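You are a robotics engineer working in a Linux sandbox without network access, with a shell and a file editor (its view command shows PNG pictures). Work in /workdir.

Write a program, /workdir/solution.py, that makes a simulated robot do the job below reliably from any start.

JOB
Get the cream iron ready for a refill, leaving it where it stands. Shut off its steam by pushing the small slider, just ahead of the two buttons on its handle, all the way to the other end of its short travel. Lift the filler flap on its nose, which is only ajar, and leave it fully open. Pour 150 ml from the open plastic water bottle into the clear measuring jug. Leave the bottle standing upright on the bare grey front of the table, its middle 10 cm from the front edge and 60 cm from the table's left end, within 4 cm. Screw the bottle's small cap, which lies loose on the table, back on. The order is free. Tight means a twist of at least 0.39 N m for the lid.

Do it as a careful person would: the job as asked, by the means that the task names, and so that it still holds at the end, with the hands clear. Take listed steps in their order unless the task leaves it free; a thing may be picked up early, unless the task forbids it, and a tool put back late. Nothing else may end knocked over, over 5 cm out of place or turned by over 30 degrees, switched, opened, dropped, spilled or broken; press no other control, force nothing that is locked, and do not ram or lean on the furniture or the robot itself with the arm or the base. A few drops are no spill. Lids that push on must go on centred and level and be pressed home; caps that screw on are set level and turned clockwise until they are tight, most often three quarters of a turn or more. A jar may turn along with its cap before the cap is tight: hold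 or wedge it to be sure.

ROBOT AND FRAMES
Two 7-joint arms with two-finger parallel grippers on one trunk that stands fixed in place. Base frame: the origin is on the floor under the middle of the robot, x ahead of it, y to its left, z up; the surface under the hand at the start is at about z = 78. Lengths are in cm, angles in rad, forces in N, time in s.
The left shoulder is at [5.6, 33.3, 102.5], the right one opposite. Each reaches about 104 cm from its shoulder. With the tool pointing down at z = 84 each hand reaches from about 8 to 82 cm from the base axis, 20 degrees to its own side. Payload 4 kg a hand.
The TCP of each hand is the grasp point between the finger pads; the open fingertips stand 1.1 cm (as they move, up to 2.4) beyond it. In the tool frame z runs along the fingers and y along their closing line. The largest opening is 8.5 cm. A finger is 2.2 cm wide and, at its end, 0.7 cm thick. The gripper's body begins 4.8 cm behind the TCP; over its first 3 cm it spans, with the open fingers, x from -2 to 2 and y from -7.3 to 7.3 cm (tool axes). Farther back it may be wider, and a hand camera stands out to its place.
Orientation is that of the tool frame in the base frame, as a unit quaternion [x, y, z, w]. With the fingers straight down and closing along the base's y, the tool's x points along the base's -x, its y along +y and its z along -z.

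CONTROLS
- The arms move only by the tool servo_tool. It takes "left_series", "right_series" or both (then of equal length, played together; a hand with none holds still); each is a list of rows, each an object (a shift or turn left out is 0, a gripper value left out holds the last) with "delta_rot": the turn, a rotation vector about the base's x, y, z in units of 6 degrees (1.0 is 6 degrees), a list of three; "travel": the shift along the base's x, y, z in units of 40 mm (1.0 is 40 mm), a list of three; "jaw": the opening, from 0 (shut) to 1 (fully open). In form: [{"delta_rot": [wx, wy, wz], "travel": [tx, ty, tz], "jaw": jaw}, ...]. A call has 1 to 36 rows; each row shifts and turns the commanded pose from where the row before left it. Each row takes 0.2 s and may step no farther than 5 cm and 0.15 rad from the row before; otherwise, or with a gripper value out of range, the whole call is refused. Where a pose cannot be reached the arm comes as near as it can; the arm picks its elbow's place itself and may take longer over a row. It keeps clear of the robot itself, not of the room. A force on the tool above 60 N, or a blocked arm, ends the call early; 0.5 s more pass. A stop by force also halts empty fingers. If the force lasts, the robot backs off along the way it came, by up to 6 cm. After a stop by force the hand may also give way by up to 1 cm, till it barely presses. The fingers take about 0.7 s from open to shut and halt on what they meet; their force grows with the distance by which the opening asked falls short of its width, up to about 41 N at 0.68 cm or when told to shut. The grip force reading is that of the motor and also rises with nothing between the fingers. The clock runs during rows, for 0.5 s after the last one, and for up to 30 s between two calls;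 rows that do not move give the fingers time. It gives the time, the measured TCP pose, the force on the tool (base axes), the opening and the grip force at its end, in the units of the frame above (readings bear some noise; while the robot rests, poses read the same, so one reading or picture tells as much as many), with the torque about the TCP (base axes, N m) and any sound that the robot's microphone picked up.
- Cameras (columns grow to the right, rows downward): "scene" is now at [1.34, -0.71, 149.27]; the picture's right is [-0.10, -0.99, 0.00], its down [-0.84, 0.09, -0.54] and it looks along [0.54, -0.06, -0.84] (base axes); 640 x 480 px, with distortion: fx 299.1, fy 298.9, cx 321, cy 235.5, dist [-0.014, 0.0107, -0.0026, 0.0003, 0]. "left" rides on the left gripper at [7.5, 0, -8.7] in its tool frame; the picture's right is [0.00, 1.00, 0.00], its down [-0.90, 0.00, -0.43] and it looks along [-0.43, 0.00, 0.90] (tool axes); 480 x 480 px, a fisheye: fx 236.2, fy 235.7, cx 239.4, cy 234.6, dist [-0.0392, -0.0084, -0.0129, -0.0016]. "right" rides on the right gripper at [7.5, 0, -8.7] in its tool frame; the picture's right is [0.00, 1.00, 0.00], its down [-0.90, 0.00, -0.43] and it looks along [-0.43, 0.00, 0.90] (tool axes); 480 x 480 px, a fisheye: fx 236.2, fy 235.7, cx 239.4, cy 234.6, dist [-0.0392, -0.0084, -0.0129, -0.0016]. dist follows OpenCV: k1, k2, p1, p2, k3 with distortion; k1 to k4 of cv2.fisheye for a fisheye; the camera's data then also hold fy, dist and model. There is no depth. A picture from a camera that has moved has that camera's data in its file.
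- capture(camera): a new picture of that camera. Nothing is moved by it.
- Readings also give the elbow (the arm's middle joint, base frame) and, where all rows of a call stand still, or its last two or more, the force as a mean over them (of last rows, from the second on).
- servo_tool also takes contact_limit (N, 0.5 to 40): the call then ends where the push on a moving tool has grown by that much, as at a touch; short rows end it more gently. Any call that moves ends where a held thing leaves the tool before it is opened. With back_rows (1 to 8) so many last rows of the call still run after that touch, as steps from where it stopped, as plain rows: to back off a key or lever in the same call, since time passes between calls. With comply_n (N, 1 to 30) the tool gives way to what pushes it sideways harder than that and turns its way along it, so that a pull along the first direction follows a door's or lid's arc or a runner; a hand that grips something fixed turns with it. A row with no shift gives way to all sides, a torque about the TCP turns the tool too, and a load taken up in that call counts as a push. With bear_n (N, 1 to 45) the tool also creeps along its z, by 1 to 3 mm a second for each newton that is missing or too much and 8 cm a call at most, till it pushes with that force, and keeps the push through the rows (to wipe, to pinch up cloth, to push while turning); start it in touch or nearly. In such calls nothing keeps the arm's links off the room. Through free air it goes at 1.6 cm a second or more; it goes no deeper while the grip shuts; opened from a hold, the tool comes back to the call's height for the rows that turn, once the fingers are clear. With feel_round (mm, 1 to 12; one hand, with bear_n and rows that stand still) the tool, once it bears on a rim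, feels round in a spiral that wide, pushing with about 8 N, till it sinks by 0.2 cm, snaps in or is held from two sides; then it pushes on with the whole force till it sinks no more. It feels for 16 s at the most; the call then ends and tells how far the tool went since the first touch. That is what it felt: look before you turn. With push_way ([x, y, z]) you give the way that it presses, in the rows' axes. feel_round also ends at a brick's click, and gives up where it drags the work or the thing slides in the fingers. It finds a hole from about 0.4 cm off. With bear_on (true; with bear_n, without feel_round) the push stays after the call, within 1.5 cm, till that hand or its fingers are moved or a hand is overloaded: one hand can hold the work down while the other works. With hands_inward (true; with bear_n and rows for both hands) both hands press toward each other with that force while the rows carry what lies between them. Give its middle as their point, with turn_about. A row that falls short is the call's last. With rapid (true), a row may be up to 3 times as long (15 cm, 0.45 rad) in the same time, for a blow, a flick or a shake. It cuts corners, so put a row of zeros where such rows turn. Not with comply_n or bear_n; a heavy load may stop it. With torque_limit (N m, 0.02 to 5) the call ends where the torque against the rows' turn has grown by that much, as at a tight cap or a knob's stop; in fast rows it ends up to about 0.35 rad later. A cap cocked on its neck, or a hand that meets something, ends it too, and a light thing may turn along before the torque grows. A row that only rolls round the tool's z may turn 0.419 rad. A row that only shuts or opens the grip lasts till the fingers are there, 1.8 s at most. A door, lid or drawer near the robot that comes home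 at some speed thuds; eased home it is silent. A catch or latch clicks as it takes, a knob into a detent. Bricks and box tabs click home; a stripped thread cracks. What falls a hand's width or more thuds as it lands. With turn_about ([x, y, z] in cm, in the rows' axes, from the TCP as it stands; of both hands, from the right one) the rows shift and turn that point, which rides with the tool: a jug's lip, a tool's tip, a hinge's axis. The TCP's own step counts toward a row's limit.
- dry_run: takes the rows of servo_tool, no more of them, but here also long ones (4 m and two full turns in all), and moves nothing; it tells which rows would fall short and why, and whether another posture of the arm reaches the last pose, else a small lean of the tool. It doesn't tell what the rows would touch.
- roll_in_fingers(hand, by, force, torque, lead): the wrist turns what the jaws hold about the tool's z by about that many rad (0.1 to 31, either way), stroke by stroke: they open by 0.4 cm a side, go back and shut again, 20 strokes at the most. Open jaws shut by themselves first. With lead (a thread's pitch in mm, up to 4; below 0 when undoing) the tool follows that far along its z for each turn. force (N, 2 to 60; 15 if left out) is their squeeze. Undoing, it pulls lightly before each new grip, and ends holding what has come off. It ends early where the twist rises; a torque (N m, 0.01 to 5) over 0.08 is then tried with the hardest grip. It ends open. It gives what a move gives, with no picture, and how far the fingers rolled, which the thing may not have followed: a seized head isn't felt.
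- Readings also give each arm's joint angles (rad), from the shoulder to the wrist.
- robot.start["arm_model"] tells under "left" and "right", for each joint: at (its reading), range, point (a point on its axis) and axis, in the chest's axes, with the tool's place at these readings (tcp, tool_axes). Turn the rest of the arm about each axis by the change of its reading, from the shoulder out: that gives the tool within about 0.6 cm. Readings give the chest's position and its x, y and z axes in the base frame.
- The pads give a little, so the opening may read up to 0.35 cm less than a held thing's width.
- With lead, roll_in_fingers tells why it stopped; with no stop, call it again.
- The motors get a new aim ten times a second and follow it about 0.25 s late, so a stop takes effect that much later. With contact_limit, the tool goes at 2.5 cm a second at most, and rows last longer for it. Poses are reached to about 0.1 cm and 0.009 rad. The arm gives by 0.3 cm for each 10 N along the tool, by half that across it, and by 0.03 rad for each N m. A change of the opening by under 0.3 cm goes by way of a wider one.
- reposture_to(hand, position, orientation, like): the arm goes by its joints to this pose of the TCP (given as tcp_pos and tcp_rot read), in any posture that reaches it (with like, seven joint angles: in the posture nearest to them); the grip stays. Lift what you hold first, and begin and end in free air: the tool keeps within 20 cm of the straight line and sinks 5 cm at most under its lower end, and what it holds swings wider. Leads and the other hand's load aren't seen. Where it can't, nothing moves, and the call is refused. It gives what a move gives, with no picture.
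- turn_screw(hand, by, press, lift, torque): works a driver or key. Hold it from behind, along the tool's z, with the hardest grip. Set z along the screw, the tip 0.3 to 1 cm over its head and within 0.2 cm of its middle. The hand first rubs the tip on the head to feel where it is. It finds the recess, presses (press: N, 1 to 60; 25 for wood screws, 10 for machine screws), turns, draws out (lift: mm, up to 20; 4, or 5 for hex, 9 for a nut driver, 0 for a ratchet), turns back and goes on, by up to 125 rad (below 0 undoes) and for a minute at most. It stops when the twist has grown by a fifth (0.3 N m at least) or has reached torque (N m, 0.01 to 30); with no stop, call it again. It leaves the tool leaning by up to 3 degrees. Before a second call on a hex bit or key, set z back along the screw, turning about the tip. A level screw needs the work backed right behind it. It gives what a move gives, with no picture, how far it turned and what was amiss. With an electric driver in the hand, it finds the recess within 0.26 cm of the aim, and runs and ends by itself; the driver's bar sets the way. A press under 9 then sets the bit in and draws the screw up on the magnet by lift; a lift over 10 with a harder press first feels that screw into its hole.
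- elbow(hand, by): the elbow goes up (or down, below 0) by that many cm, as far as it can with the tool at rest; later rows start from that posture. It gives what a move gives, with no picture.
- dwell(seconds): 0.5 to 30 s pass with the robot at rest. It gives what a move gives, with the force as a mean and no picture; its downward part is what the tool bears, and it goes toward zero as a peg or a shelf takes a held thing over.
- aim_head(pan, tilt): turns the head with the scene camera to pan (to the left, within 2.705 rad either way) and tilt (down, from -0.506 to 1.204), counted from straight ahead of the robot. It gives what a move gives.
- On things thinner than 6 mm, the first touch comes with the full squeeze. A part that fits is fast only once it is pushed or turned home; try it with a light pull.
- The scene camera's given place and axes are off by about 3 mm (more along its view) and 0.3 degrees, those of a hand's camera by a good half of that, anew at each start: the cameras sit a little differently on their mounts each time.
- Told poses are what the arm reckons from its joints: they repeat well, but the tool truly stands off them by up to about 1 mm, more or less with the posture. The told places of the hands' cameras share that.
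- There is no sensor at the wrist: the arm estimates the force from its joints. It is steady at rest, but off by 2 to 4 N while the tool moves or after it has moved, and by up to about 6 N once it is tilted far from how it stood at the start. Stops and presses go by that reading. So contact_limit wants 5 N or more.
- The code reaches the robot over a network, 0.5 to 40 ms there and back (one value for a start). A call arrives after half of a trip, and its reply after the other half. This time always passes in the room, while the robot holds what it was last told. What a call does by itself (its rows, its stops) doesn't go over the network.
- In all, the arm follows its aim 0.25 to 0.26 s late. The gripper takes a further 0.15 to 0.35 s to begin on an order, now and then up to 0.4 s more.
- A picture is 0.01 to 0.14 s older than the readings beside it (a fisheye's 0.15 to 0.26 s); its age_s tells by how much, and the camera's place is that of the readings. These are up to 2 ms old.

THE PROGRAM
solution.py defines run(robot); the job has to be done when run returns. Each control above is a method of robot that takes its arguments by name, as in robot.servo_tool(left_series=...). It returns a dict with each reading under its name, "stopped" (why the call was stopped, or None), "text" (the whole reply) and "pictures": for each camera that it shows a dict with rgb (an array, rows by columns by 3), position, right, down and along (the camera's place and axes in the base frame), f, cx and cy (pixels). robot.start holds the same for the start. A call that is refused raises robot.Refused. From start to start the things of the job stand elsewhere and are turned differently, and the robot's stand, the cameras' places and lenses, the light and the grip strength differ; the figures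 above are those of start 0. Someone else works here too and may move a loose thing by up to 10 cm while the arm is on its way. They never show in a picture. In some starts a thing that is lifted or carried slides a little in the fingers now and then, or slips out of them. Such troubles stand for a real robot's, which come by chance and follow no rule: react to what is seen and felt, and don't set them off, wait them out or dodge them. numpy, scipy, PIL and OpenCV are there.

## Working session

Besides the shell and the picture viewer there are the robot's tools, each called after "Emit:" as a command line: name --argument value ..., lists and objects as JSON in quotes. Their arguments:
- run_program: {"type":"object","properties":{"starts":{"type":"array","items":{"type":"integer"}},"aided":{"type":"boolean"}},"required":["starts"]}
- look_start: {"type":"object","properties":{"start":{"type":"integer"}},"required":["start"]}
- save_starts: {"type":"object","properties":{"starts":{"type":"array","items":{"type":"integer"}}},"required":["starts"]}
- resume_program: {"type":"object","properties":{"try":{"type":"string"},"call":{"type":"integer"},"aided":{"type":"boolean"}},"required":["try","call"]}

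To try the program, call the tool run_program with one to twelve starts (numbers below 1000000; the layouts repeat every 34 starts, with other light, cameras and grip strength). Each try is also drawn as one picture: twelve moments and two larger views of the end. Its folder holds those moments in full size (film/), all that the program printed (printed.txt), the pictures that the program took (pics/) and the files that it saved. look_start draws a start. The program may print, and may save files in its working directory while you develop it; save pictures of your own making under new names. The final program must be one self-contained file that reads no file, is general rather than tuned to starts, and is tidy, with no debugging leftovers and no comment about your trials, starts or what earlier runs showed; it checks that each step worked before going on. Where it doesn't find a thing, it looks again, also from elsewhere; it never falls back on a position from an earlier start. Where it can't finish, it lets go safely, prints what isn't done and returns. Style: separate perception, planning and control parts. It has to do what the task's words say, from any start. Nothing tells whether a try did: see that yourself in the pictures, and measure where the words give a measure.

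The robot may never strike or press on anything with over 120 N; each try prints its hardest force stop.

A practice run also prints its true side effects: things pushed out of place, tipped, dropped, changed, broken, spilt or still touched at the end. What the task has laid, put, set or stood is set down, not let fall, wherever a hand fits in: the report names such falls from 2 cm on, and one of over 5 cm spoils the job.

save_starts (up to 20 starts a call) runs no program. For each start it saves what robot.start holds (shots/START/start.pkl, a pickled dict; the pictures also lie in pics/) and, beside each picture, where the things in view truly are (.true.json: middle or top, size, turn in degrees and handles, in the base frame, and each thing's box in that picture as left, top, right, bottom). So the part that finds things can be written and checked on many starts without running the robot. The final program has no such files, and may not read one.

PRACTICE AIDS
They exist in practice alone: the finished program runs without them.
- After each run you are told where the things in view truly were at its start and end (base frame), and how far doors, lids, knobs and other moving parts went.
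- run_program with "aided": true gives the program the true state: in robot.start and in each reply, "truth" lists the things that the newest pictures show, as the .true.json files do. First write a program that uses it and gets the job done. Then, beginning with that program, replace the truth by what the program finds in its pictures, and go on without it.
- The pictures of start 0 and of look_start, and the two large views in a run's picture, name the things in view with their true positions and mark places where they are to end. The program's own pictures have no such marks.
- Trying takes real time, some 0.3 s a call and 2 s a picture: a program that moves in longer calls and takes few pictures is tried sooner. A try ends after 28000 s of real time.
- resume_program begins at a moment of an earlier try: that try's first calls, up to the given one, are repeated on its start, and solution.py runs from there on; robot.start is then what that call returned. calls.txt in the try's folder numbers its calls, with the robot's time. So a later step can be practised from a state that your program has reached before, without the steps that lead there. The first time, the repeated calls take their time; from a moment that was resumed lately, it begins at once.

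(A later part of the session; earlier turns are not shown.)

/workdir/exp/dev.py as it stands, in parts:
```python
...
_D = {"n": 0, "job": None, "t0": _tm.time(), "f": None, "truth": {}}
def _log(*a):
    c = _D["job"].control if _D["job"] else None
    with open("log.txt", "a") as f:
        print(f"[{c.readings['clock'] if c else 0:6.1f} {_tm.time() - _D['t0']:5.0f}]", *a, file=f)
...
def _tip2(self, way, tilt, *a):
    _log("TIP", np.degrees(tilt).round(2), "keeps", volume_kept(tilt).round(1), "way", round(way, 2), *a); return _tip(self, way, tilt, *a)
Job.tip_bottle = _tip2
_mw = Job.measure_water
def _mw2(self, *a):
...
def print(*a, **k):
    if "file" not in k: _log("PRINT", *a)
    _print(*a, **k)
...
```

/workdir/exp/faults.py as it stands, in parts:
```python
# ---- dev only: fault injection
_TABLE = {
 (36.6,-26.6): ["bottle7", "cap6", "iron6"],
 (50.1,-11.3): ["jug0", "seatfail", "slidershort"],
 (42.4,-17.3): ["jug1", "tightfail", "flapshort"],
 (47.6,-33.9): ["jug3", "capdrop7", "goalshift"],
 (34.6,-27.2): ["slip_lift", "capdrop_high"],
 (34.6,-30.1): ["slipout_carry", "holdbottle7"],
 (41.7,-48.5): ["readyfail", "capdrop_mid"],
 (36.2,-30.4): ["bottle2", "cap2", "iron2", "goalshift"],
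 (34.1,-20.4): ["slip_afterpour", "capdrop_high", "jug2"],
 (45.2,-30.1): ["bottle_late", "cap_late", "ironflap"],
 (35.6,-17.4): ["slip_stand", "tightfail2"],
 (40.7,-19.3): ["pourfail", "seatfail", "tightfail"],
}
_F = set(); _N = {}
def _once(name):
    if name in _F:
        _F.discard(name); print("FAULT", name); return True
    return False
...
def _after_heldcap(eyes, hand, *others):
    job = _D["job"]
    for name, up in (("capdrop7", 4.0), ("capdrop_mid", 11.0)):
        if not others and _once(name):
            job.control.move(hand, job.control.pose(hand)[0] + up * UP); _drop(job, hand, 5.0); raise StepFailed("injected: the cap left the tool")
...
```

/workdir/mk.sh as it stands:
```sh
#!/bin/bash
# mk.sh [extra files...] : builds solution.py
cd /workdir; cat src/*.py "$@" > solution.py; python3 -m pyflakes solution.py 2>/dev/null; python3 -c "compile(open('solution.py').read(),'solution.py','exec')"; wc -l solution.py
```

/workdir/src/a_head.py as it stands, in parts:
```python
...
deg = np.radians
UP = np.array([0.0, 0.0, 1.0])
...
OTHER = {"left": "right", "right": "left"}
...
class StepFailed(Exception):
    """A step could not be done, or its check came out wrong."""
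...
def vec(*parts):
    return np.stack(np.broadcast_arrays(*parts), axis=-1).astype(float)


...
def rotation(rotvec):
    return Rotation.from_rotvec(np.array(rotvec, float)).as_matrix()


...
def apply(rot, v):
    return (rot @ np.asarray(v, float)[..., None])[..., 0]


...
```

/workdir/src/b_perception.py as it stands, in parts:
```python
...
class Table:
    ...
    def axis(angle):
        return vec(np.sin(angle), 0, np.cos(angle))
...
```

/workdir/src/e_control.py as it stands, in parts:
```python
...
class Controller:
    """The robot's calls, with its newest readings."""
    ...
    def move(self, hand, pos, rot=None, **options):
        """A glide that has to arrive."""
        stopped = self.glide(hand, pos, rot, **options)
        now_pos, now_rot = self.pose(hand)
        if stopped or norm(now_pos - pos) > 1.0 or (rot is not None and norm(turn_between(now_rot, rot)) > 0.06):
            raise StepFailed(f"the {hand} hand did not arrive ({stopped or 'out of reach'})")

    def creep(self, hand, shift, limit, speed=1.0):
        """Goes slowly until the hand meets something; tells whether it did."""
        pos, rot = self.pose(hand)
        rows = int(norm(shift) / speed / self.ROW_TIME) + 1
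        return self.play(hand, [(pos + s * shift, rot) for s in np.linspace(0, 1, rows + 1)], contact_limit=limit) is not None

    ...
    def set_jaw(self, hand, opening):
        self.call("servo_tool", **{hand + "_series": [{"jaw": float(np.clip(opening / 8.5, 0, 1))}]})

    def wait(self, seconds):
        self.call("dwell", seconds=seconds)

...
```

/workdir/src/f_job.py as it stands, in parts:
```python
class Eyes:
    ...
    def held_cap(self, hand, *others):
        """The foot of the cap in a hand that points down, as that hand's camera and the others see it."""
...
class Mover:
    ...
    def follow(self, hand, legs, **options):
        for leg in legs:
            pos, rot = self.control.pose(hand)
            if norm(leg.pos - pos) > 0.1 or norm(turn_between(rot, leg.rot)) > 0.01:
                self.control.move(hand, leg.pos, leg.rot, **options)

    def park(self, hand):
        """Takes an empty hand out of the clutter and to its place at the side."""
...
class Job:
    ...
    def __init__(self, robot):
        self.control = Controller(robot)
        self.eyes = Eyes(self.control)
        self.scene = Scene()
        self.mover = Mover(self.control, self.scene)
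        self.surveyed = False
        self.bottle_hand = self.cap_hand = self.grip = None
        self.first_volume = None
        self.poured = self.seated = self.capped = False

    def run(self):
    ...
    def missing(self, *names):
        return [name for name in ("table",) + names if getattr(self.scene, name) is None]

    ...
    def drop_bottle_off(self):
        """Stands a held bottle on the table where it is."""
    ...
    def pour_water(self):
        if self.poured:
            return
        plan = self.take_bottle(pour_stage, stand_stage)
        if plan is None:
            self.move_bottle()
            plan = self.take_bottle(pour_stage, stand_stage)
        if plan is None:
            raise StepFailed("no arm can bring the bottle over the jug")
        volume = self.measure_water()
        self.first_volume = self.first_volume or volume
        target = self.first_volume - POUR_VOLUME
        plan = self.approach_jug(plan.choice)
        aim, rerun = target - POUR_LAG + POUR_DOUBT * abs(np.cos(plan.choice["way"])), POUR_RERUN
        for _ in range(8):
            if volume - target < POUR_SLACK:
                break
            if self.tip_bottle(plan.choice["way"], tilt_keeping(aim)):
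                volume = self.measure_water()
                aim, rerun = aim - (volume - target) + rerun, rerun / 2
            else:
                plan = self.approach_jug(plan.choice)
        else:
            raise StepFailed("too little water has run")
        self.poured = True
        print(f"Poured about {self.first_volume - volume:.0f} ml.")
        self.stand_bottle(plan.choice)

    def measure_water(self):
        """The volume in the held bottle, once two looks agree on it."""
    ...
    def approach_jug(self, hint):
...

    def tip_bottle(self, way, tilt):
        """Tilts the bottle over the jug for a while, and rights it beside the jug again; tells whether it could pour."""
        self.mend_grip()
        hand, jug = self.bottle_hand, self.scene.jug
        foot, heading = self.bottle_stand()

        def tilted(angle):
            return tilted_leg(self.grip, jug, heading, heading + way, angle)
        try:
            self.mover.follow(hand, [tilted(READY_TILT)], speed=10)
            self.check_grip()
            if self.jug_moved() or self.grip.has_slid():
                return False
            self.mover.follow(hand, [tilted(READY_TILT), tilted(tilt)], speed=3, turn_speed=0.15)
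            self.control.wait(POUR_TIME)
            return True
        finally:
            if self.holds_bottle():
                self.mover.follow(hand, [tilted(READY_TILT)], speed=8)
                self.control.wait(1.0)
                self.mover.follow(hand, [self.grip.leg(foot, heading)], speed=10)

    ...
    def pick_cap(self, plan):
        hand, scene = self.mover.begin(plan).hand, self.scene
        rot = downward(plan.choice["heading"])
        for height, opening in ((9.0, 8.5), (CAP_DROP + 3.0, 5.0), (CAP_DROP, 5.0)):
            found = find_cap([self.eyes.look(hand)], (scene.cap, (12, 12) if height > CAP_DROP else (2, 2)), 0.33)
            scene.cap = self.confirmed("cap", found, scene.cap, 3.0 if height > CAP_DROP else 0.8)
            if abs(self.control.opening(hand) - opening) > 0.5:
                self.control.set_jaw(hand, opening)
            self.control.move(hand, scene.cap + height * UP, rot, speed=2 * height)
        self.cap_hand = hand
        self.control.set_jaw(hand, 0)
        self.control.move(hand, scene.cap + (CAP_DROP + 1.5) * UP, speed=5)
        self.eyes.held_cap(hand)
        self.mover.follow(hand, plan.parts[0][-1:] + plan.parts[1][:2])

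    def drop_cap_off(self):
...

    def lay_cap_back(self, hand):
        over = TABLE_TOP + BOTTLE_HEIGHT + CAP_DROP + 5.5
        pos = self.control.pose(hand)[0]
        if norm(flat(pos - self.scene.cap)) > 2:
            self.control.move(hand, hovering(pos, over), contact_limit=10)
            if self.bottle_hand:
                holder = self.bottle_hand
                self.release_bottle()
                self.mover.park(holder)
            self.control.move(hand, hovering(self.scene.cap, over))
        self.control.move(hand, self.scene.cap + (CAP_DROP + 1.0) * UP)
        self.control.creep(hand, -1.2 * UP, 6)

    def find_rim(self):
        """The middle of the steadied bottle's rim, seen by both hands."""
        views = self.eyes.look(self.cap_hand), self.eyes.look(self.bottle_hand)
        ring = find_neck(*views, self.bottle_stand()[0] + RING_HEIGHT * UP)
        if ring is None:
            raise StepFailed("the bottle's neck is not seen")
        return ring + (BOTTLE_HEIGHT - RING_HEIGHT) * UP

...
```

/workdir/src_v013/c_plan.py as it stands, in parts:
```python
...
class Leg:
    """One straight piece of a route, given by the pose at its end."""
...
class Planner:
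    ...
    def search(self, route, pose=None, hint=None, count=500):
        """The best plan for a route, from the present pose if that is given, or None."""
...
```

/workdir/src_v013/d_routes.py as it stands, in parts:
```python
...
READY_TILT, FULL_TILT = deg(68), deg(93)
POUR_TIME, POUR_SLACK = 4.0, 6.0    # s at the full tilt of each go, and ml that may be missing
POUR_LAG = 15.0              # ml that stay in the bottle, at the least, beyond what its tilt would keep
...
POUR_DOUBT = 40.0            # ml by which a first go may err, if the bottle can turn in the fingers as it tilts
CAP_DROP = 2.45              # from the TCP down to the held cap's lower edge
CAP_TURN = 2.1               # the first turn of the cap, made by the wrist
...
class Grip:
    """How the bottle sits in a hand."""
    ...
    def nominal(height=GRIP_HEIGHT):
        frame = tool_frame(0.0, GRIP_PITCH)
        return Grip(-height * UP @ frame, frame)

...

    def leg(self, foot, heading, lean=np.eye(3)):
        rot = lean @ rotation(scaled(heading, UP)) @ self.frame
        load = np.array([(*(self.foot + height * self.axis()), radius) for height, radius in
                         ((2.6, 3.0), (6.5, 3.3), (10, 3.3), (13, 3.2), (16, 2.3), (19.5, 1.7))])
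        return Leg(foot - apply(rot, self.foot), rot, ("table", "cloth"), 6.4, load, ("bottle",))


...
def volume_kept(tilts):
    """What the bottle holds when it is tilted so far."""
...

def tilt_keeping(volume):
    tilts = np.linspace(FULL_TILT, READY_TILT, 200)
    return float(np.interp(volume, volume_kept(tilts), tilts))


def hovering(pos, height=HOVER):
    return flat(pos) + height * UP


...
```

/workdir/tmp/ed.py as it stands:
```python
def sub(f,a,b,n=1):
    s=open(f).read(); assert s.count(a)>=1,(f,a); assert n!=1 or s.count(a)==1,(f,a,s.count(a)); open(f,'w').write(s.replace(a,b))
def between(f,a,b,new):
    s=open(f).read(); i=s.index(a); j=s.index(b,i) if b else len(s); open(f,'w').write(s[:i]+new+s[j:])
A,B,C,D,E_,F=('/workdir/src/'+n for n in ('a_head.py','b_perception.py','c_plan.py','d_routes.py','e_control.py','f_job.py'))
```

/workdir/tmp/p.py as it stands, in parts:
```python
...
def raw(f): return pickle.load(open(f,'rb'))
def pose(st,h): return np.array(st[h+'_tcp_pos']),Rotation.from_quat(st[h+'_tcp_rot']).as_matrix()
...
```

```bash
cd /workdir; cat > tmp/fitpour.py <<'EOF'
import re,glob,sys,numpy as np
from scipy.optimize import least_squares
runs=[]
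for d in sorted(sum([glob.glob(f'runs/{r}_start*') for r in sys.argv[1:]],[])):
    v=None;k=None;g=[]
    for l in open(d+'/log.txt'):
        m=re.search(r'\] TIP (\S+) keeps (\S+) way (\S+)',l)
        if m: k=(float(m.group(2)),float(m.group(3)))
        m=re.search(r'\] VOLUME (\S+)',l)
        if m:
            n=float(m.group(1))
            if k and v and v-n>0.5 and not (len(g) and abs(g[-1][3]-k[1])>0.3): g.append((v,k[0],n,k[1]))
            v=n;k=None
    runs.append((d[5:],g))
def need(p,a): return p/2+np.sqrt(p*p/4+p/a)
def res(x):
    return [ (v-n)-(lambda e:x[0]*e*e/(1+x[0]*e))(v-k-x[1]) for _,g in runs for v,k,n,w in g]
r=least_squares(res,[0.017,0]); print(r.x,np.std(r.fun))
a,b=r.x
O=[[ (v-k)-need(v-n,a) for v,k,n,w in g] for _,g in runs]
for (d,g),o in zip(runs,O): print(d,np.round(o,1),[round(v-n) for v,k,n,w in g],g[0][3] if g else '')
P=np.array([o[:2] for o in O if len(o)>1]); print(P.mean(0),P.std(0),np.corrcoef(P.T)[0,1],np.polyfit(P[:,0],P[:,1],1))
EOF
python3 tmp/fitpour.py 013 017; for d in runs/017_start*; do grep -o "[JC](\[[^]]*\]" $d/log.txt | grep "^J" | sort | uniq -c | awk '{printf "%s ", $2 $3 $4}'; echo; done
```

```text
[0.02158523 2.19655288] 5.211329746624
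013_start14 [1.6 3.5] [124, 25] 1.49
013_start19 [-3.  -6.6] [130, 25] 1.52
013_start20 [7.9 4.4] [120, 33] 1.53
013_start22 [-0.3  5. ] [126, 22] -1.48
013_start23 [4.8 1.2] [123, 30] -1.54
013_start25 [7.2 4.3] [120, 32] 1.51
013_start26 [3.1 3.3] [124, 26] -1.53
013_start27 [13.7  4. ] [115, 41] -1.59
013_start28 [-0.5  1.4] [126, 23] -1.64
013_start31 [ 3.  -6.2] [124, 34] -1.51
013_start33 [ 7.1 13.7] [118, 26] -1.47
013_start6 [-5.7 -2.7] [130, 20] 1.46
017_start101 [ 7.4 -6.4] [118, 42] -1.48
017_start74 [-5.4] [130] 1.47
017_start82 [-12.1  -7.8] [137, 14] 1.48
017_start87 [ 0.7 -1.1] [126, 27] 1.5
017_start88 [-4.5  4.4] [124, 20] -1.34
017_start90 [13.3  3.4] [114, 42] -1.51
017_start91 [ 8.5 13.1] [118, 27] -1.51
017_start93 [-3.4 -6.3] [130, 24] 1.52
017_start94 [-0.1  7.9] [128, 18] -1.55
017_start95 [0.6 4.7] [123, 24] 1.43
017_start96 [-0.9  5.7] [128, 19] -1.52
017_start99 [ 2.9 11.4] [124, 20] -1.51
[2.22400203 2.3567531 ] [5.95909542 6.06968696] 0.4411818293294159 [0.44936948 1.35735447]
J([35.6,-17.4,85.2] 
J([40.7,-19.3,85.2] 
J([36.6,-26.6,85.2] 
J([50.1,-11.3,85.2] 
J([42.4,-17.3,85.2] 
J([47.6,-33.9,85.2] 
J([34.6,-27.2,85.2] 
J([34.6,-30.1,85.2] 
J([41.7,-48.5,85.2] 
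J([36.2,-30.4,85.2] 
J([34.1,-20.4,85.2] 
J([45.1,-30.1,85.2] 
```

```bash
cd /workdir; cat > tmp/tilterr.py <<'EOF'
exec(open('/workdir/tmp/p.py').read())
import re
rows=[]
for d in sorted(glob.glob('runs/013_start*')+glob.glob('runs/017_start*')):
    lean=None; out=[]; pend=False
    for l in open(d+'/log.txt'):
        m=re.search(r'grip foot \[(.*)\] lean (\S+)',l)
        if m: lean=float(m.group(2))
        if '] TIP' in l: pend=True; way=float(l.split('way')[1])
        m=re.search(r'\] (p\d+_(left|right)) held_bottle<_held2<check_grip<(tip_bottle|g)',l)
        if m and pend:
            pend=False
            st=raw(f'{d}/{m.group(1)}.pkl')['st']; p,R=pose(st,m.group(2))
            g=Grip(None,rotation(vec(0,-deg(lean),0))@Grip.nominal().frame)
            out.append(round(np.degrees(np.arccos((R@g.axis())[2]))-68,2))
    print(d[5:],out)
print(st['left_tcp_rot'],st['left_joint angles'])
EOF
OMP_NUM_THREADS=1 python3 tmp/tilterr.py
```

```text
013_start14 [np.float64(-0.17), np.float64(-0.1)]
013_start19 [np.float64(-0.07), np.float64(-0.16)]
013_start20 [np.float64(-0.14), np.float64(-0.0)]
013_start22 [np.float64(-0.1), np.float64(0.39)]
013_start23 [np.float64(0.04), np.float64(-0.29)]
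013_start25 [np.float64(0.23), np.float64(-0.08)]
013_start26 [np.float64(-0.11), np.float64(-0.1)]
013_start27 [np.float64(-0.13), np.float64(0.15)]
013_start28 [np.float64(0.07), np.float64(0.08)]
013_start31 [np.float64(0.09), np.float64(-0.19)]
013_start33 [np.float64(-0.1), np.float64(-0.05)]
013_start6 [np.float64(-0.07), np.float64(-0.26)]
017_start101 [np.float64(0.15), np.float64(-0.36)]
017_start74 [np.float64(-0.03), np.float64(-0.21), np.float64(0.13), np.float64(-0.46), np.float64(0.13)]
017_start82 [np.float64(-0.13), np.float64(-0.48)]
017_start87 [np.float64(-0.27), np.float64(-0.31)]
017_start88 [np.float64(-0.05), np.float64(0.01)]
017_start90 [np.float64(-0.38), np.float64(0.24), np.float64(0.11)]
017_start91 [np.float64(0.09), np.float64(0.26)]
017_start93 [np.float64(-0.32), np.float64(-0.08)]
017_start94 [np.float64(-67.85), np.float64(0.12), np.float64(-0.38)]
017_start95 [np.float64(-0.13), np.float64(-0.28)]
017_start96 [np.float64(0.14), np.float64(-0.19)]
017_start99 [np.float64(-0.18), np.float64(0.13)]
[0.53, -0.53, 0.606, -0.269] [0.958, 0.946, -0.328, 1.827, -0.813, -1.361, 1.674]
```

```bash
cd /workdir; python3 - <<'EOF'
exec(open('tmp/ed.py').read())
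between(D,'POUR_TIME, POUR_SLACK','CAP_DROP =','''POUR_SLACK = 4.0             # ml that may be missing
''')
between(D,'def tilt_keeping','def hovering','''class Flow:
    """Doses the water in goes. It runs at RATE times the square of its excess over what the bottle's tilt would keep."""

    RATE = 0.0037                # per ml and s
    HOLD, RAMPS = 4.0, 1.8       # s that a go's tilt is meant to be held, and s that tilting and righting add to that
    DOUBT = 40.0                 # ml more that may run, if the bottle can turn in the fingers as it tilts

    def __init__(self, way):
        self.bias = -self.DOUBT * abs(np.cos(way))    # what the bottle keeps beyond its reckoning
        self.volume = self.amount = self.tilt = self.hold = None

    def excess(self, amount, hold):
        """The excess of which that amount runs in a go."""
        return amount / 2 + np.sqrt(amount ** 2 / 4 + amount / (self.RATE * (hold + self.RAMPS)))

    def plan_tilt(self, volume, missing):
        """The tilt for the next go; a large one stays short of what is missing."""
        self.volume, self.amount = volume, missing - 0.2 * max(0.0, missing - 30)
        tilts = np.linspace(FULL_TILT, READY_TILT, 200)
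        return np.interp(volume - self.excess(self.amount, self.HOLD) - self.bias, volume_kept(tilts), tilts)

    def plan_hold(self, tilt):
        """How long to hold the tilt that was truly reached."""
        last = max(self.volume - self.amount - volume_kept(tilt) - self.bias, 1.0)
        hold = (1 / last - 1 / (last + self.amount)) / self.RATE - self.RAMPS
        self.tilt, self.hold = tilt, float(np.clip(hold, 0.5, 2 * self.HOLD))
        return self.hold

    def learn(self, volume):
        """Takes in what the go has left in the bottle."""
        self.bias = self.volume - volume_kept(self.tilt) - self.excess(max(self.volume - volume, 0.0), self.hold)


''')
sub(D,'''    def leg(self, foot, heading, lean=np.eye(3)):''','''    def tilt(self, rot):
        return np.arccos(apply(rot, self.axis()) @ UP)

    def leg(self, foot, heading, lean=np.eye(3)):''')
between(F,'''        aim, rerun = target - POUR_LAG''','''        else:
            raise StepFailed("too little''','''        flow = Flow(plan.choice["way"])
        for _ in range(8):
            if volume - target < POUR_SLACK:
                break
            if self.tip_bottle(plan.choice["way"], flow.plan_tilt(volume, volume - target), flow):
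                volume = self.measure_water()
                flow.learn(volume)
            else:
                plan = self.approach_jug(plan.choice)
''')
sub(F,'def tip_bottle(self, way, tilt):','def tip_bottle(self, way, tilt, flow):')
sub(F,'self.control.wait(POUR_TIME)','self.control.wait(flow.plan_hold(self.grip.tilt(self.control.pose(hand)[1])))')
sub(F,'''        self.first_volume = None
''','''        self.first_volume = None
        self.cap_way = []
''')
sub(F,'''        self.cap_hand = hand
        self.control.set_jaw(hand, 0)
        self.control.move(hand, scene.cap + (CAP_DROP + 1.5) * UP, speed=5)
        self.eyes.held_cap(hand)
        self.mover.follow(hand, plan.parts[0][-1:] + plan.parts[1][:2])
''','''        self.cap_hand, self.cap_way = hand, [Leg(scene.cap + (CAP_DROP + 1.5) * UP, rot)]
        self.control.set_jaw(hand, 0)
        self.mover.follow(hand, self.cap_way, speed=5)
        self.eyes.held_cap(hand)
        for leg in [Leg(scene.cap + 9 * UP, rot)] + plan.parts[1][:2]:
            self.mover.follow(hand, [leg])
            self.cap_way.append(leg)
''')
between(F,'    def lay_cap_back','    def find_rim','''    def lay_cap_back(self, hand):
        """Takes the cap back the way that it came, once the other hand is out of that."""
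        self.mover.follow(hand, self.cap_way[-1:], speed=6)
        self.drop_bottle_off()
        self.mover.park(OTHER[hand])
        self.mover.follow(hand, self.cap_way[::-1])
        self.control.creep(hand, -1.7 * UP, 6)

''')
s=open('exp/dev.py').read()
s=s.replace('''"way", round(way, 2), *a); return''','''"way", round(way, 2), "amount", round(a[0].amount, 1), "bias", round(a[0].bias, 1)); return''')
s=s.replace('''_mw = Job.measure_water''','''_ph = Flow.plan_hold
def _ph2(self, tilt):
    h = _ph(self, tilt); _log("HOLD", np.degrees(tilt).round(2), "keeps", volume_kept(tilt).round(1), "hold", round(h, 2)); return h
Flow.plan_hold = _ph2
_wait = Controller.wait
def _wait2(self, seconds):
    _wait(self, seconds); j = _D["job"]
    if j.bottle_hand and j.grip.tilt(self.pose(j.bottle_hand)[1]) > deg(75):
        t = j.grip.tilt(self.pose(j.bottle_hand)[1]); _log("AFTER", np.degrees(t).round(2), "keeps", volume_kept(t).round(1))
Controller.wait = _wait2
_mw = Job.measure_water''')
open('exp/dev.py','w').write(s)
s=open('exp/faults.py').read()
i=s.index('_TABLE = {'); j=s.index('_F = set()')
s=s[:i]+'''_TABLE = {
 (35.6,-22.8): ["holdbottle7"],
 (34.2,-30.1): ["seatfail"],
 (38.2,-12.3): ["holdbottle7", "seatfail"],
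 (42.3,-21.4): ["slip_afterpour"],
 (37.3,-18.5): ["holdbottle7"],
 (36.5,-38.5): ["heldcapfail"],
 (31.8,-22.5): [],
 (41.2,-25.6): ["pourfail"],
 (41.9,-28.9): ["seatfail"],
 (42.6,-25.5): [],
 (31.5,-40.1): [],
 (36.9,-34.1): [],
}
'''+s[j:]
s=s.replace('''    job = _D["job"]
    for name, up''','''    job = _D["job"]
    if _once("heldcapfail"): raise StepFailed("injected heldcapfail")
    for name, up''')
open('exp/faults.py','w').write(s)
EOF
./mk.sh exp/dev.py exp/faults.py; OMP_NUM_THREADS=1 python3 - <<'EOF'
exec(open('/workdir/tmp/p.py').read())
f=Flow(1.5)
for v,m in ((417.7,150),(292,24.3),(274,6),(272,4.1)):
    t=f.plan_tilt(v,m); print(np.degrees(t),f.amount,[round(f.plan_hold(t+deg(e)),2) for e in (-0.4,-0.2,0,0.2,0.4)]); f.plan_hold(t); b=f.bias; f.learn(v-f.amount); print(b,f.bias)
EOF
```

```text
2160 solution.py
84.49409970710244 126.0 [6.43, 5.03, 4.0, 3.21, 2.58]
-2.8294880667081164 -2.829488066708109
84.99198545861633 24.3 [8.0, 6.16, 4.0, 2.63, 1.7]
-2.829488066708109 -2.829488066708116
84.55908004836155 6.0 [8.0, 8.0, 4.0, 1.75, 0.6]
-2.829488066708116 -2.829488066708116
84.47335842061061 4.1 [8.0, 8.0, 4.0, 1.46, 0.5]
-2.829488066708116 -2.8294880667081443
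```

Emit:
run_program --starts '[136,137,138,139,140,141,143,144,145,146,147,148]' --aided true

```text
start 136: the program ran to its end; ended at 400 s after 240 calls; force stops 0; side effects: none; picture: runs/018_start136/film.png
truly, at the start (base frame, cm): iron's filler flap middle [79.1, 3.9, 88.7], turned to 20.0 degrees (shut 0.0, open 100.0); water bottle middle [48.9, 26.8, 88.6], turned -151.0 degrees; measuring jug middle [35.6, -22.8, 85.2], turned -120.0 degrees; bare front of the table top [37.0, -6.0, 78.0], turned -90.0 degrees; lid middle [34.0, 22.0, 78.6], turned -90.0 degrees; iron's steam burst button middle [71.8, 1.5, 91.7], slid to -0.0 (shut 0.0, open 0.3); iron's heat dial middle [67.7, -1.5, 85.3], turned to 0.0 degrees (shut 0.0, open 270.0); iron's spray button middle [72.6, -0.3, 91.7], slid to -0.0 (shut 0.0, open 0.3); steam iron middle [70.0, -0.5, 85.1], turned 26.0 degrees
truly, at the end (base frame, cm): iron's steam slider middle [76.0, 2.4, 91.2], slid to -0.0 (shut 0.0, open 0.8); iron's filler flap middle [78.7, 3.7, 92.2], turned to 100.0 degrees (shut 0.0, open 100.0); water bottle middle [31.5, 0.6, 88.6], turned 137.0 degrees; measuring jug middle [35.6, -22.8, 85.2], turned -120.0 degrees; bare front of the table top [37.0, -6.0, 78.0], turned -90.0 degrees
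truly, parts that move: iron's filler flap turns from 0 (shut) to 100 (open) degrees: 20 at the start, 19.7 to 100 on the way, 100 at the end; iron's steam burst button slides from 0 (shut) to 3 (open) mm: -0 at the start, -0 to -0 on the way, -0 at the end; iron's heat dial turns from 0 (shut) to 270 (open) degrees: 0 at the start, 0 to 0 on the way, 0 at the end; iron's spray button slides from 0 (shut) to 3 (open) mm: -0 at the start, -0 to -0 on the way, -0 at the end; iron's steam slider slides from 0 (shut) to 8 (open) mm: 8 at the start, -0 to 8 on the way, -0 at the end
Poured about 147 ml.
FAULT holdbottle7
While screwing the cap on: the bottle is not where it was.
The job is done.
unused faults set()

start 137: the program ran to its end; ended at 438 s after 261 calls; force stops 0; side effects: none; picture: runs/018_start137/film.png
truly, at the start (base frame, cm): iron's filler flap middle [79.1, 8.9, 88.7], turned to 20.0 degrees (shut 0.0, open 100.0); water bottle middle [27.4, -2.0, 88.6], turned -129.0 degrees; measuring jug middle [34.2, -30.1, 85.2], turned -145.0 degrees; bare front of the table top [37.0, -1.0, 78.0], turned -90.0 degrees; lid middle [34.0, 27.0, 78.6], turned -90.0 degrees
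truly, at the end (base frame, cm): iron's steam slider middle [75.9, 7.4, 91.2], slid to -0.0 (shut 0.0, open 0.8); iron's filler flap middle [78.7, 8.7, 92.2], turned to 100.0 degrees (shut 0.0, open 100.0); water bottle middle [31.9, 4.3, 88.6], turned -96.0 degrees; measuring jug middle [34.2, -30.1, 85.2], turned -145.0 degrees; bare front of the table top [37.0, -1.0, 78.0], turned -90.0 degrees; lid middle [31.9, 4.3, 99.0], turned -10.0 degrees
truly, parts that move: iron's filler flap turns from 0 (shut) to 100 (open) degrees: 20 at the start, 19.7 to 100 on the way, 100 at the end; iron's steam slider slides from 0 (shut) to 8 (open) mm: 8 at the start, -0 to 8 on the way, -0 at the end; iron's steam burst button slides from 0 (shut) to 3 (open) mm: -0 at the start, -0 to -0 on the way, -0 at the end; iron's spray button slides from 0 (shut) to 3 (open) mm: -0 at the start, -0 to -0 on the way, -0 at the end; iron's heat dial turns from 0 (shut) to 270 (open) degrees: 0 at the start, 0 to 0 on the way, 0 at the end
Poured about 181 ml.
FAULT seatfail
While screwing the cap on: injected seatfail.
The job is done.
unused faults set()

start 138: the program ran to its end; ended at 483 s after 295 calls; force stops 0; side effects: none; picture: runs/018_start138/film.png
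truly, at the start (base frame, cm): iron's filler flap middle [79.1, 3.9, 88.7], turned to 20.0 degrees (shut 0.0, open 100.0); water bottle middle [32.0, 13.7, 88.6], turned 38.0 degrees; measuring jug middle [38.2, -12.3, 85.2], turned 176.0 degrees; bare front of the table top [37.0, -6.0, 78.0], turned -90.0 degrees; lid middle [34.0, 22.0, 78.6], turned -90.0 degrees
truly, at the end (base frame, cm): iron's steam slider middle [75.9, 2.4, 91.2], slid to -0.0 (shut 0.0, open 0.8); iron's filler flap middle [78.7, 3.7, 92.2], turned to 100.0 degrees (shut 0.0, open 100.0); water bottle middle [32.2, 0.0, 88.6], turned 26.0 degrees; measuring jug middle [38.2, -12.3, 85.2], turned 176.0 degrees; bare front of the table top [37.0, -6.0, 78.0], turned -90.0 degrees
truly, parts that move: iron's filler flap turns from 0 (shut) to 100 (open) degrees: 20 at the start, 19.7 to 100 on the way, 100 at the end; iron's steam slider slides from 0 (shut) to 8 (open) mm: 8 at the start, -0 to 8 on the way, -0 at the end; iron's steam burst button slides from 0 (shut) to 3 (open) mm: -0 at the start, -0 to -0 on the way, -0 at the end; iron's spray button slides from 0 (shut) to 3 (open) mm: -0 at the start, -0 to -0 on the way, -0 at the end; iron's heat dial turns from 0 (shut) to 270 (open) degrees: 0 at the start, 0 to 0 on the way, 0 at the end
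Poured about 150 ml.
FAULT holdbottle7
While screwing the cap on: the bottle is not where it was.
FAULT seatfail
While screwing the cap on: injected seatfail.
The job is done.
unused faults set()

start 139: the program ran to its end; ended at 462 s after 290 calls; force stops 0; side effects: none; picture: runs/018_start139/film.png
truly, at the start (base frame, cm): iron's filler flap middle [79.1, 3.9, 88.7], turned to 20.0 degrees (shut 0.0, open 100.0); water bottle middle [45.0, -2.8, 88.6], turned -125.0 degrees; measuring jug middle [42.3, -21.4, 85.2], turned 92.0 degrees; bare front of the table top [37.0, -6.0, 78.0], turned -90.0 degrees; lid middle [34.0, 22.0, 78.6], turned -90.0 degrees
truly, at the end (base frame, cm): iron's steam slider middle [76.1, 2.5, 91.2], slid to 0.02 (shut 0.0, open 0.8); iron's filler flap middle [78.9, 3.8, 92.2], turned to 100.0 degrees (shut 0.0, open 100.0); water bottle middle [31.9, 0.3, 88.6], turned -148.0 degrees; measuring jug middle [42.3, -21.4, 85.2], turned 92.0 degrees; bare front of the table top [37.0, -6.0, 78.0], turned -90.0 degrees
truly, parts that move: iron's filler flap turns from 0 (shut) to 100 (open) degrees: 20 at the start, 19.5 to 100 on the way, 100 at the end; iron's steam slider slides from 0 (shut) to 8 (open) mm: 8 at the start, -0 to 8 on the way, 0.2 at the end; iron's steam burst button slides from 0 (shut) to 3 (open) mm: -0 at the start, -0 to -0 on the way, -0 at the end; iron's spray button slides from 0 (shut) to 3 (open) mm: -0 at the start, -0 to -0 on the way, -0 at the end; iron's heat dial turns from 0 (shut) to 270 (open) degrees: 0 at the start, 0 to 0 on the way, 0 at the end
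While pouring the water: the bottle is not where it was.
FAULT slip_afterpour
Poured about 153 ml.
The job is done.
unused faults set()

start 140: the program ran to its end; ended at 477 s after 278 calls; force stops 0; side effects: none; picture: runs/018_start140/film.png
truly, at the start (base frame, cm): iron's filler flap middle [84.1, 3.9, 88.7], turned to 20.0 degrees (shut 0.0, open 100.0); water bottle middle [50.4, 2.0, 88.6], turned 81.0 degrees; measuring jug middle [37.3, -18.5, 85.2], turned 147.0 degrees; bare front of the table top [42.0, -6.0, 78.0], turned -90.0 degrees; lid middle [39.0, 22.0, 78.6], turned -90.0 degrees
truly, at the end (base frame, cm): iron's steam slider middle [80.9, 2.4, 91.2], slid to -0.0 (shut 0.0, open 0.8); iron's filler flap middle [83.7, 3.7, 92.2], turned to 100.0 degrees (shut 0.0, open 100.0); water bottle middle [37.1, 0.0, 88.6], turned 86.0 degrees; measuring jug middle [37.3, -18.5, 85.2], turned 148.0 degrees; bare front of the table top [42.0, -6.0, 78.0], turned -90.0 degrees
truly, parts that move: iron's filler flap turns from 0 (shut) to 100 (open) degrees: 20 at the start, 19.7 to 100 on the way, 100 at the end; iron's steam slider slides from 0 (shut) to 8 (open) mm: 8 at the start, -0 to 8 on the way, -0 at the end; iron's steam burst button slides from 0 (shut) to 3 (open) mm: -0 at the start, -0 to -0 on the way, -0 at the end; iron's spray button slides from 0 (shut) to 3 (open) mm: -0 at the start, -0 to -0 on the way, -0 at the end; iron's heat dial turns from 0 (shut) to 270 (open) degrees: 0 at the start, 0 to 0 on the way, 0 at the end
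Poured about 160 ml.
FAULT holdbottle7
While screwing the cap on: the bottle is not where it was.
The job is done.
unused faults set()

start 141: the program ran to its end; ended at 394 s after 241 calls; force stops 0; side effects: none; picture: runs/018_start141/film.png
truly, at the start (base frame, cm): iron's filler flap middle [84.1, 3.9, 88.7], turned to 20.0 degrees (shut 0.0, open 100.0); water bottle middle [41.6, 14.0, 88.6], turned 23.0 degrees; measuring jug middle [36.5, -38.5, 85.2], turned -102.0 degrees; bare front of the table top [42.0, -6.0, 78.0], turned -90.0 degrees; lid middle [39.0, 22.0, 78.6], turned -90.0 degrees
truly, at the end (base frame, cm): iron's steam slider middle [81.4, 2.7, 91.1], slid to -0.0 (shut 0.0, open 0.8); iron's filler flap middle [84.1, 4.0, 92.1], turned to 100.0 degrees (shut 0.0, open 100.0); water bottle middle [36.8, -0.4, 88.6], turned 20.0 degrees; measuring jug middle [36.5, -38.5, 85.2], turned -102.0 degrees; bare front of the table top [42.0, -6.0, 78.0], turned -90.0 degrees
truly, parts that move: iron's filler flap turns from 0 (shut) to 100 (open) degrees: 20 at the start, 19.4 to 100 on the way, 100 at the end; iron's steam slider slides from 0 (shut) to 8 (open) mm: 8 at the start, -0 to 8 on the way, -0 at the end; iron's steam burst button slides from 0 (shut) to 3 (open) mm: -0 at the start, -0 to -0 on the way, -0 at the end; iron's spray button slides from 0 (shut) to 3 (open) mm: -0 at the start, -0 to -0 on the way, -0 at the end; iron's heat dial turns from 0 (shut) to 270 (open) degrees: 0 at the start, 0 to 0 on the way, 0 at the end
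Poured about 150 ml.
FAULT heldcapfail
While screwing the cap on: injected heldcapfail.
The job is done.
unused faults set()

start 143: the program ran to its end; ended at 349 s after 200 calls; force stops 0; side effects: none; picture: runs/018_start143/film.png
truly, at the start (base frame, cm): iron's filler flap middle [79.1, 3.9, 88.7], turned to 20.0 degrees (shut 0.0, open 100.0); water bottle middle [29.1, 32.4, 88.6], turned -108.0 degrees; measuring jug middle [31.8, -22.5, 85.2], turned 126.0 degrees; bare front of the table top [37.0, -6.0, 78.0], turned -90.0 degrees; iron's steam burst button middle [71.8, 1.5, 91.7], slid to -0.0 (shut 0.0, open 0.3); iron's heat dial middle [67.7, -1.5, 85.3], turned to 0.0 degrees (shut 0.0, open 270.0); iron's spray button middle [72.6, -0.3, 91.7], slid to -0.0 (shut 0.0, open 0.3); steam iron middle [70.0, -0.5, 85.1], turned 26.0 degrees; lid middle [34.0, 22.0, 78.6], turned -90.0 degrees
truly, at the end (base frame, cm): iron's steam slider middle [75.9, 2.4, 91.2], slid to -0.0 (shut 0.0, open 0.8); iron's filler flap middle [78.6, 3.7, 92.2], turned to 100.0 degrees (shut 0.0, open 100.0); water bottle middle [31.6, 1.0, 88.6], turned -81.0 degrees; measuring jug middle [31.8, -22.5, 85.2], turned 126.0 degrees; bare front of the table top [37.0, -6.0, 78.0], turned -90.0 degrees
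truly, parts that move: iron's filler flap turns from 0 (shut) to 100 (open) degrees: 20 at the start, 19.7 to 100 on the way, 100 at the end; iron's steam burst button slides from 0 (shut) to 3 (open) mm: -0 at the start, -0 to -0 on the way, -0 at the end; iron's heat dial turns from 0 (shut) to 270 (open) degrees: 0 at the start, 0 to 0 on the way, 0 at the end; iron's spray button slides from 0 (shut) to 3 (open) mm: -0 at the start, -0 to -0 on the way, -0 at the end; iron's steam slider slides from 0 (shut) to 8 (open) mm: 8 at the start, -0 to 8 on the way, -0 at the end
Poured about 150 ml.
The job is done.
unused faults set()

start 144: the program ran to its end; ended at 387 s after 243 calls; force stops 0; side effects: none; picture: runs/018_start144/film.png
truly, at the start (base frame, cm): iron's filler flap middle [79.1, 3.9, 88.7], turned to 20.0 degrees (shut 0.0, open 100.0); water bottle middle [45.0, 15.1, 88.6], turned 80.0 degrees; measuring jug middle [41.2, -25.6, 85.2], turned -58.0 degrees; bare front of the table top [37.0, -6.0, 78.0], turned -90.0 degrees; iron's spray button middle [72.6, -0.3, 91.7], slid to -0.0 (shut 0.0, open 0.3); iron's steam burst button middle [71.8, 1.5, 91.7], slid to -0.0 (shut 0.0, open 0.3); iron's heat dial middle [67.7, -1.5, 85.3], turned to 0.0 degrees (shut 0.0, open 270.0); steam iron middle [70.0, -0.4, 85.1], turned 26.0 degrees; lid middle [34.0, 22.0, 78.6], turned -90.0 degrees
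truly, at the end (base frame, cm): iron's steam slider middle [76.0, 2.3, 91.2], slid to -0.0 (shut 0.0, open 0.8); iron's filler flap middle [78.7, 3.6, 92.2], turned to 100.0 degrees (shut 0.0, open 100.0); water bottle middle [30.5, 0.3, 88.6], turned 33.0 degrees; measuring jug middle [41.2, -25.6, 85.2], turned -58.0 degrees; bare front of the table top [37.0, -6.0, 78.0], turned -90.0 degrees
truly, parts that move: iron's filler flap turns from 0 (shut) to 100 (open) degrees: 20 at the start, 19.7 to 100 on the way, 100 at the end; iron's spray button slides from 0 (shut) to 3 (open) mm: -0 at the start, -0 to -0 on the way, -0 at the end; iron's steam burst button slides from 0 (shut) to 3 (open) mm: -0 at the start, -0 to -0 on the way, -0 at the end; iron's heat dial turns from 0 (shut) to 270 (open) degrees: 0 at the start, 0 to 0 on the way, 0 at the end; iron's steam slider slides from 0 (shut) to 8 (open) mm: 8 at the start, -0 to 8 on the way, -0 at the end
FAULT pourfail
While pouring the water: injected pourfail.
Poured about 147 ml.
The job is done.
unused faults set()

start 145: the program ran to its end; ended at 410 s after 253 calls; force stops 0; side effects: none; picture: runs/018_start145/film.png
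truly, at the start (base frame, cm): iron's filler flap middle [79.1, -1.1, 88.7], turned to 20.0 degrees (shut 0.0, open 100.0); water bottle middle [46.1, 6.9, 88.6], turned 117.0 degrees; measuring jug middle [41.9, -28.9, 85.2], turned -5.0 degrees; bare front of the table top [37.0, -11.0, 78.0], turned -90.0 degrees; lid middle [34.0, 17.0, 78.6], turned -90.0 degrees
truly, at the end (base frame, cm): iron's steam slider middle [75.9, -2.7, 91.2], slid to -0.0 (shut 0.0, open 0.8); iron's filler flap middle [78.6, -1.4, 92.2], turned to 100.0 degrees (shut 0.0, open 100.0); water bottle middle [31.7, -4.9, 88.6], turned 118.0 degrees; measuring jug middle [41.9, -28.9, 85.2], turned -5.0 degrees; bare front of the table top [37.0, -11.0, 78.0], turned -90.0 degrees; lid middle [31.7, -4.9, 99.0], turned 7.0 degrees
truly, parts that move: iron's filler flap turns from 0 (shut) to 100 (open) degrees: 20 at the start, 19.8 to 100 on the way, 100 at the end; iron's steam slider slides from 0 (shut) to 8 (open) mm: 8 at the start, -0 to 8 on the way, -0 at the end; iron's steam burst button slides from 0 (shut) to 3 (open) mm: -0 at the start, -0 to -0 on the way, -0 at the end; iron's spray button slides from 0 (shut) to 3 (open) mm: -0 at the start, -0 to -0 on the way, -0 at the end; iron's heat dial turns from 0 (shut) to 270 (open) degrees: 0 at the start, 0 to 0 on the way, 0 at the end
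Poured about 151 ml.
FAULT seatfail
While screwing the cap on: injected seatfail.
The job is done.
unused faults set()

start 146: the program ran to its end; ended at 327 s after 196 calls; force stops 0; side effects: none; picture: runs/018_start146/film.png
truly, at the start (base frame, cm): iron's filler flap middle [79.1, 8.9, 88.7], turned to 20.0 degrees (shut 0.0, open 100.0); water bottle middle [47.1, 25.5, 88.6], turned -4.0 degrees; measuring jug middle [42.6, -25.5, 85.2], turned -126.0 degrees; bare front of the table top [37.0, -1.0, 78.0], turned -90.0 degrees; lid middle [34.0, 27.0, 78.6], turned -90.0 degrees; iron's heat dial middle [67.7, 3.5, 85.3], turned to 0.0 degrees (shut 0.0, open 270.0); iron's steam burst button middle [71.8, 6.5, 91.7], slid to -0.0 (shut 0.0, open 0.3); iron's spray button middle [72.6, 4.7, 91.7], slid to -0.0 (shut 0.0, open 0.3); steam iron middle [70.0, 4.5, 85.1], turned 26.0 degrees
truly, at the end (base frame, cm): iron's steam slider middle [75.7, 7.3, 91.2], slid to -0.0 (shut 0.0, open 0.8); iron's filler flap middle [78.4, 8.6, 92.2], turned to 100.0 degrees (shut 0.0, open 100.0); water bottle middle [31.5, 5.2, 88.6], turned -19.0 degrees; measuring jug middle [42.6, -25.5, 85.2], turned -126.0 degrees; bare front of the table top [37.0, -1.0, 78.0], turned -90.0 degrees; lid middle [31.5, 5.2, 99.0], turned 0.0 degrees
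truly, parts that move: iron's filler flap turns from 0 (shut) to 100 (open) degrees: 20 at the start, 19.9 to 100 on the way, 100 at the end; iron's heat dial turns from 0 (shut) to 270 (open) degrees: 0 at the start, 0 to 0 on the way, 0 at the end; iron's steam burst button slides from 0 (shut) to 3 (open) mm: -0 at the start, -0 to -0 on the way, -0 at the end; iron's spray button slides from 0 (shut) to 3 (open) mm: -0 at the start, -0 to -0 on the way, -0 at the end; iron's steam slider slides from 0 (shut) to 8 (open) mm: 8 at the start, -0 to 8 on the way, -0 at the end
Poured about 150 ml.
The job is done.
unused faults set()

start 147: the program ran to its end; ended at 357 s after 206 calls; force stops 0; side effects: none; picture: runs/018_start147/film.png
truly, at the start (base frame, cm): iron's filler flap middle [79.1, 3.9, 88.7], turned to 20.0 degrees (shut 0.0, open 100.0); water bottle middle [46.7, 28.2, 88.6], turned -13.0 degrees; measuring jug middle [31.5, -40.1, 85.2], turned -21.0 degrees; bare front of the table top [37.0, -6.0, 78.0], turned -90.0 degrees; lid middle [34.0, 22.0, 78.6], turned -90.0 degrees
truly, at the end (base frame, cm): iron's steam slider middle [76.0, 2.4, 91.2], slid to -0.0 (shut 0.0, open 0.8); iron's filler flap middle [78.7, 3.8, 92.2], turned to 100.0 degrees (shut 0.0, open 100.0); water bottle middle [31.4, -1.1, 88.6], turned -60.0 degrees; measuring jug middle [31.5, -40.1, 85.2], turned -21.0 degrees; bare front of the table top [37.0, -6.0, 78.0], turned -90.0 degrees
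truly, parts that move: iron's filler flap turns from 0 (shut) to 100 (open) degrees: 20 at the start, 19.6 to 100 on the way, 100 at the end; iron's steam slider slides from 0 (shut) to 8 (open) mm: 8 at the start, -0 to 8 on the way, -0 at the end; iron's heat dial turns from 0 (shut) to 270 (open) degrees: 0 at the start, 0 to 0 on the way, 0 at the end; iron's steam burst button slides from 0 (shut) to 3 (open) mm: -0 at the start, -0 to -0 on the way, -0 at the end; iron's spray button slides from 0 (shut) to 3 (open) mm: -0 at the start, -0 to -0 on the way, -0 at the end
Poured about 148 ml.
The job is done.
unused faults set()

start 148: the program ran to its end; ended at 338 s after 201 calls; force stops 0; side effects: none; picture: runs/018_start148/film.png
truly, at the start (base frame, cm): iron's filler flap middle [79.1, 3.9, 88.7], turned to 20.0 degrees (shut 0.0, open 100.0); water bottle middle [37.0, 31.0, 88.6], turned -173.0 degrees; measuring jug middle [36.9, -34.1, 85.2], turned -46.0 degrees; bare front of the table top [37.0, -6.0, 78.0], turned -90.0 degrees; lid middle [34.0, 22.0, 78.6], turned -90.0 degrees
truly, at the end (base frame, cm): iron's steam slider middle [75.8, 2.3, 91.2], slid to -0.0 (shut 0.0, open 0.8); iron's filler flap middle [78.5, 3.6, 92.2], turned to 100.0 degrees (shut 0.0, open 100.0); water bottle middle [31.8, 0.2, 88.6], turned -126.0 degrees; measuring jug middle [36.9, -34.1, 85.2], turned -46.0 degrees; bare front of the table top [37.0, -6.0, 78.0], turned -90.0 degrees
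truly, parts that move: iron's filler flap turns from 0 (shut) to 100 (open) degrees: 20 at the start, 19.8 to 100 on the way, 100 at the end; iron's steam slider slides from 0 (shut) to 8 (open) mm: 8 at the start, -0 to 8 on the way, -0 at the end; iron's steam burst button slides from 0 (shut) to 3 (open) mm: -0 at the start, -0 to -0 on the way, -0 at the end; iron's spray button slides from 0 (shut) to 3 (open) mm: -0 at the start, -0 to -0 on the way, -0 at the end; iron's heat dial turns from 0 (shut) to 270 (open) degrees: 0 at the start, 0 to 0 on the way, 0 at the end
Poured about 148 ml.
The job is done.
unused faults set()
```

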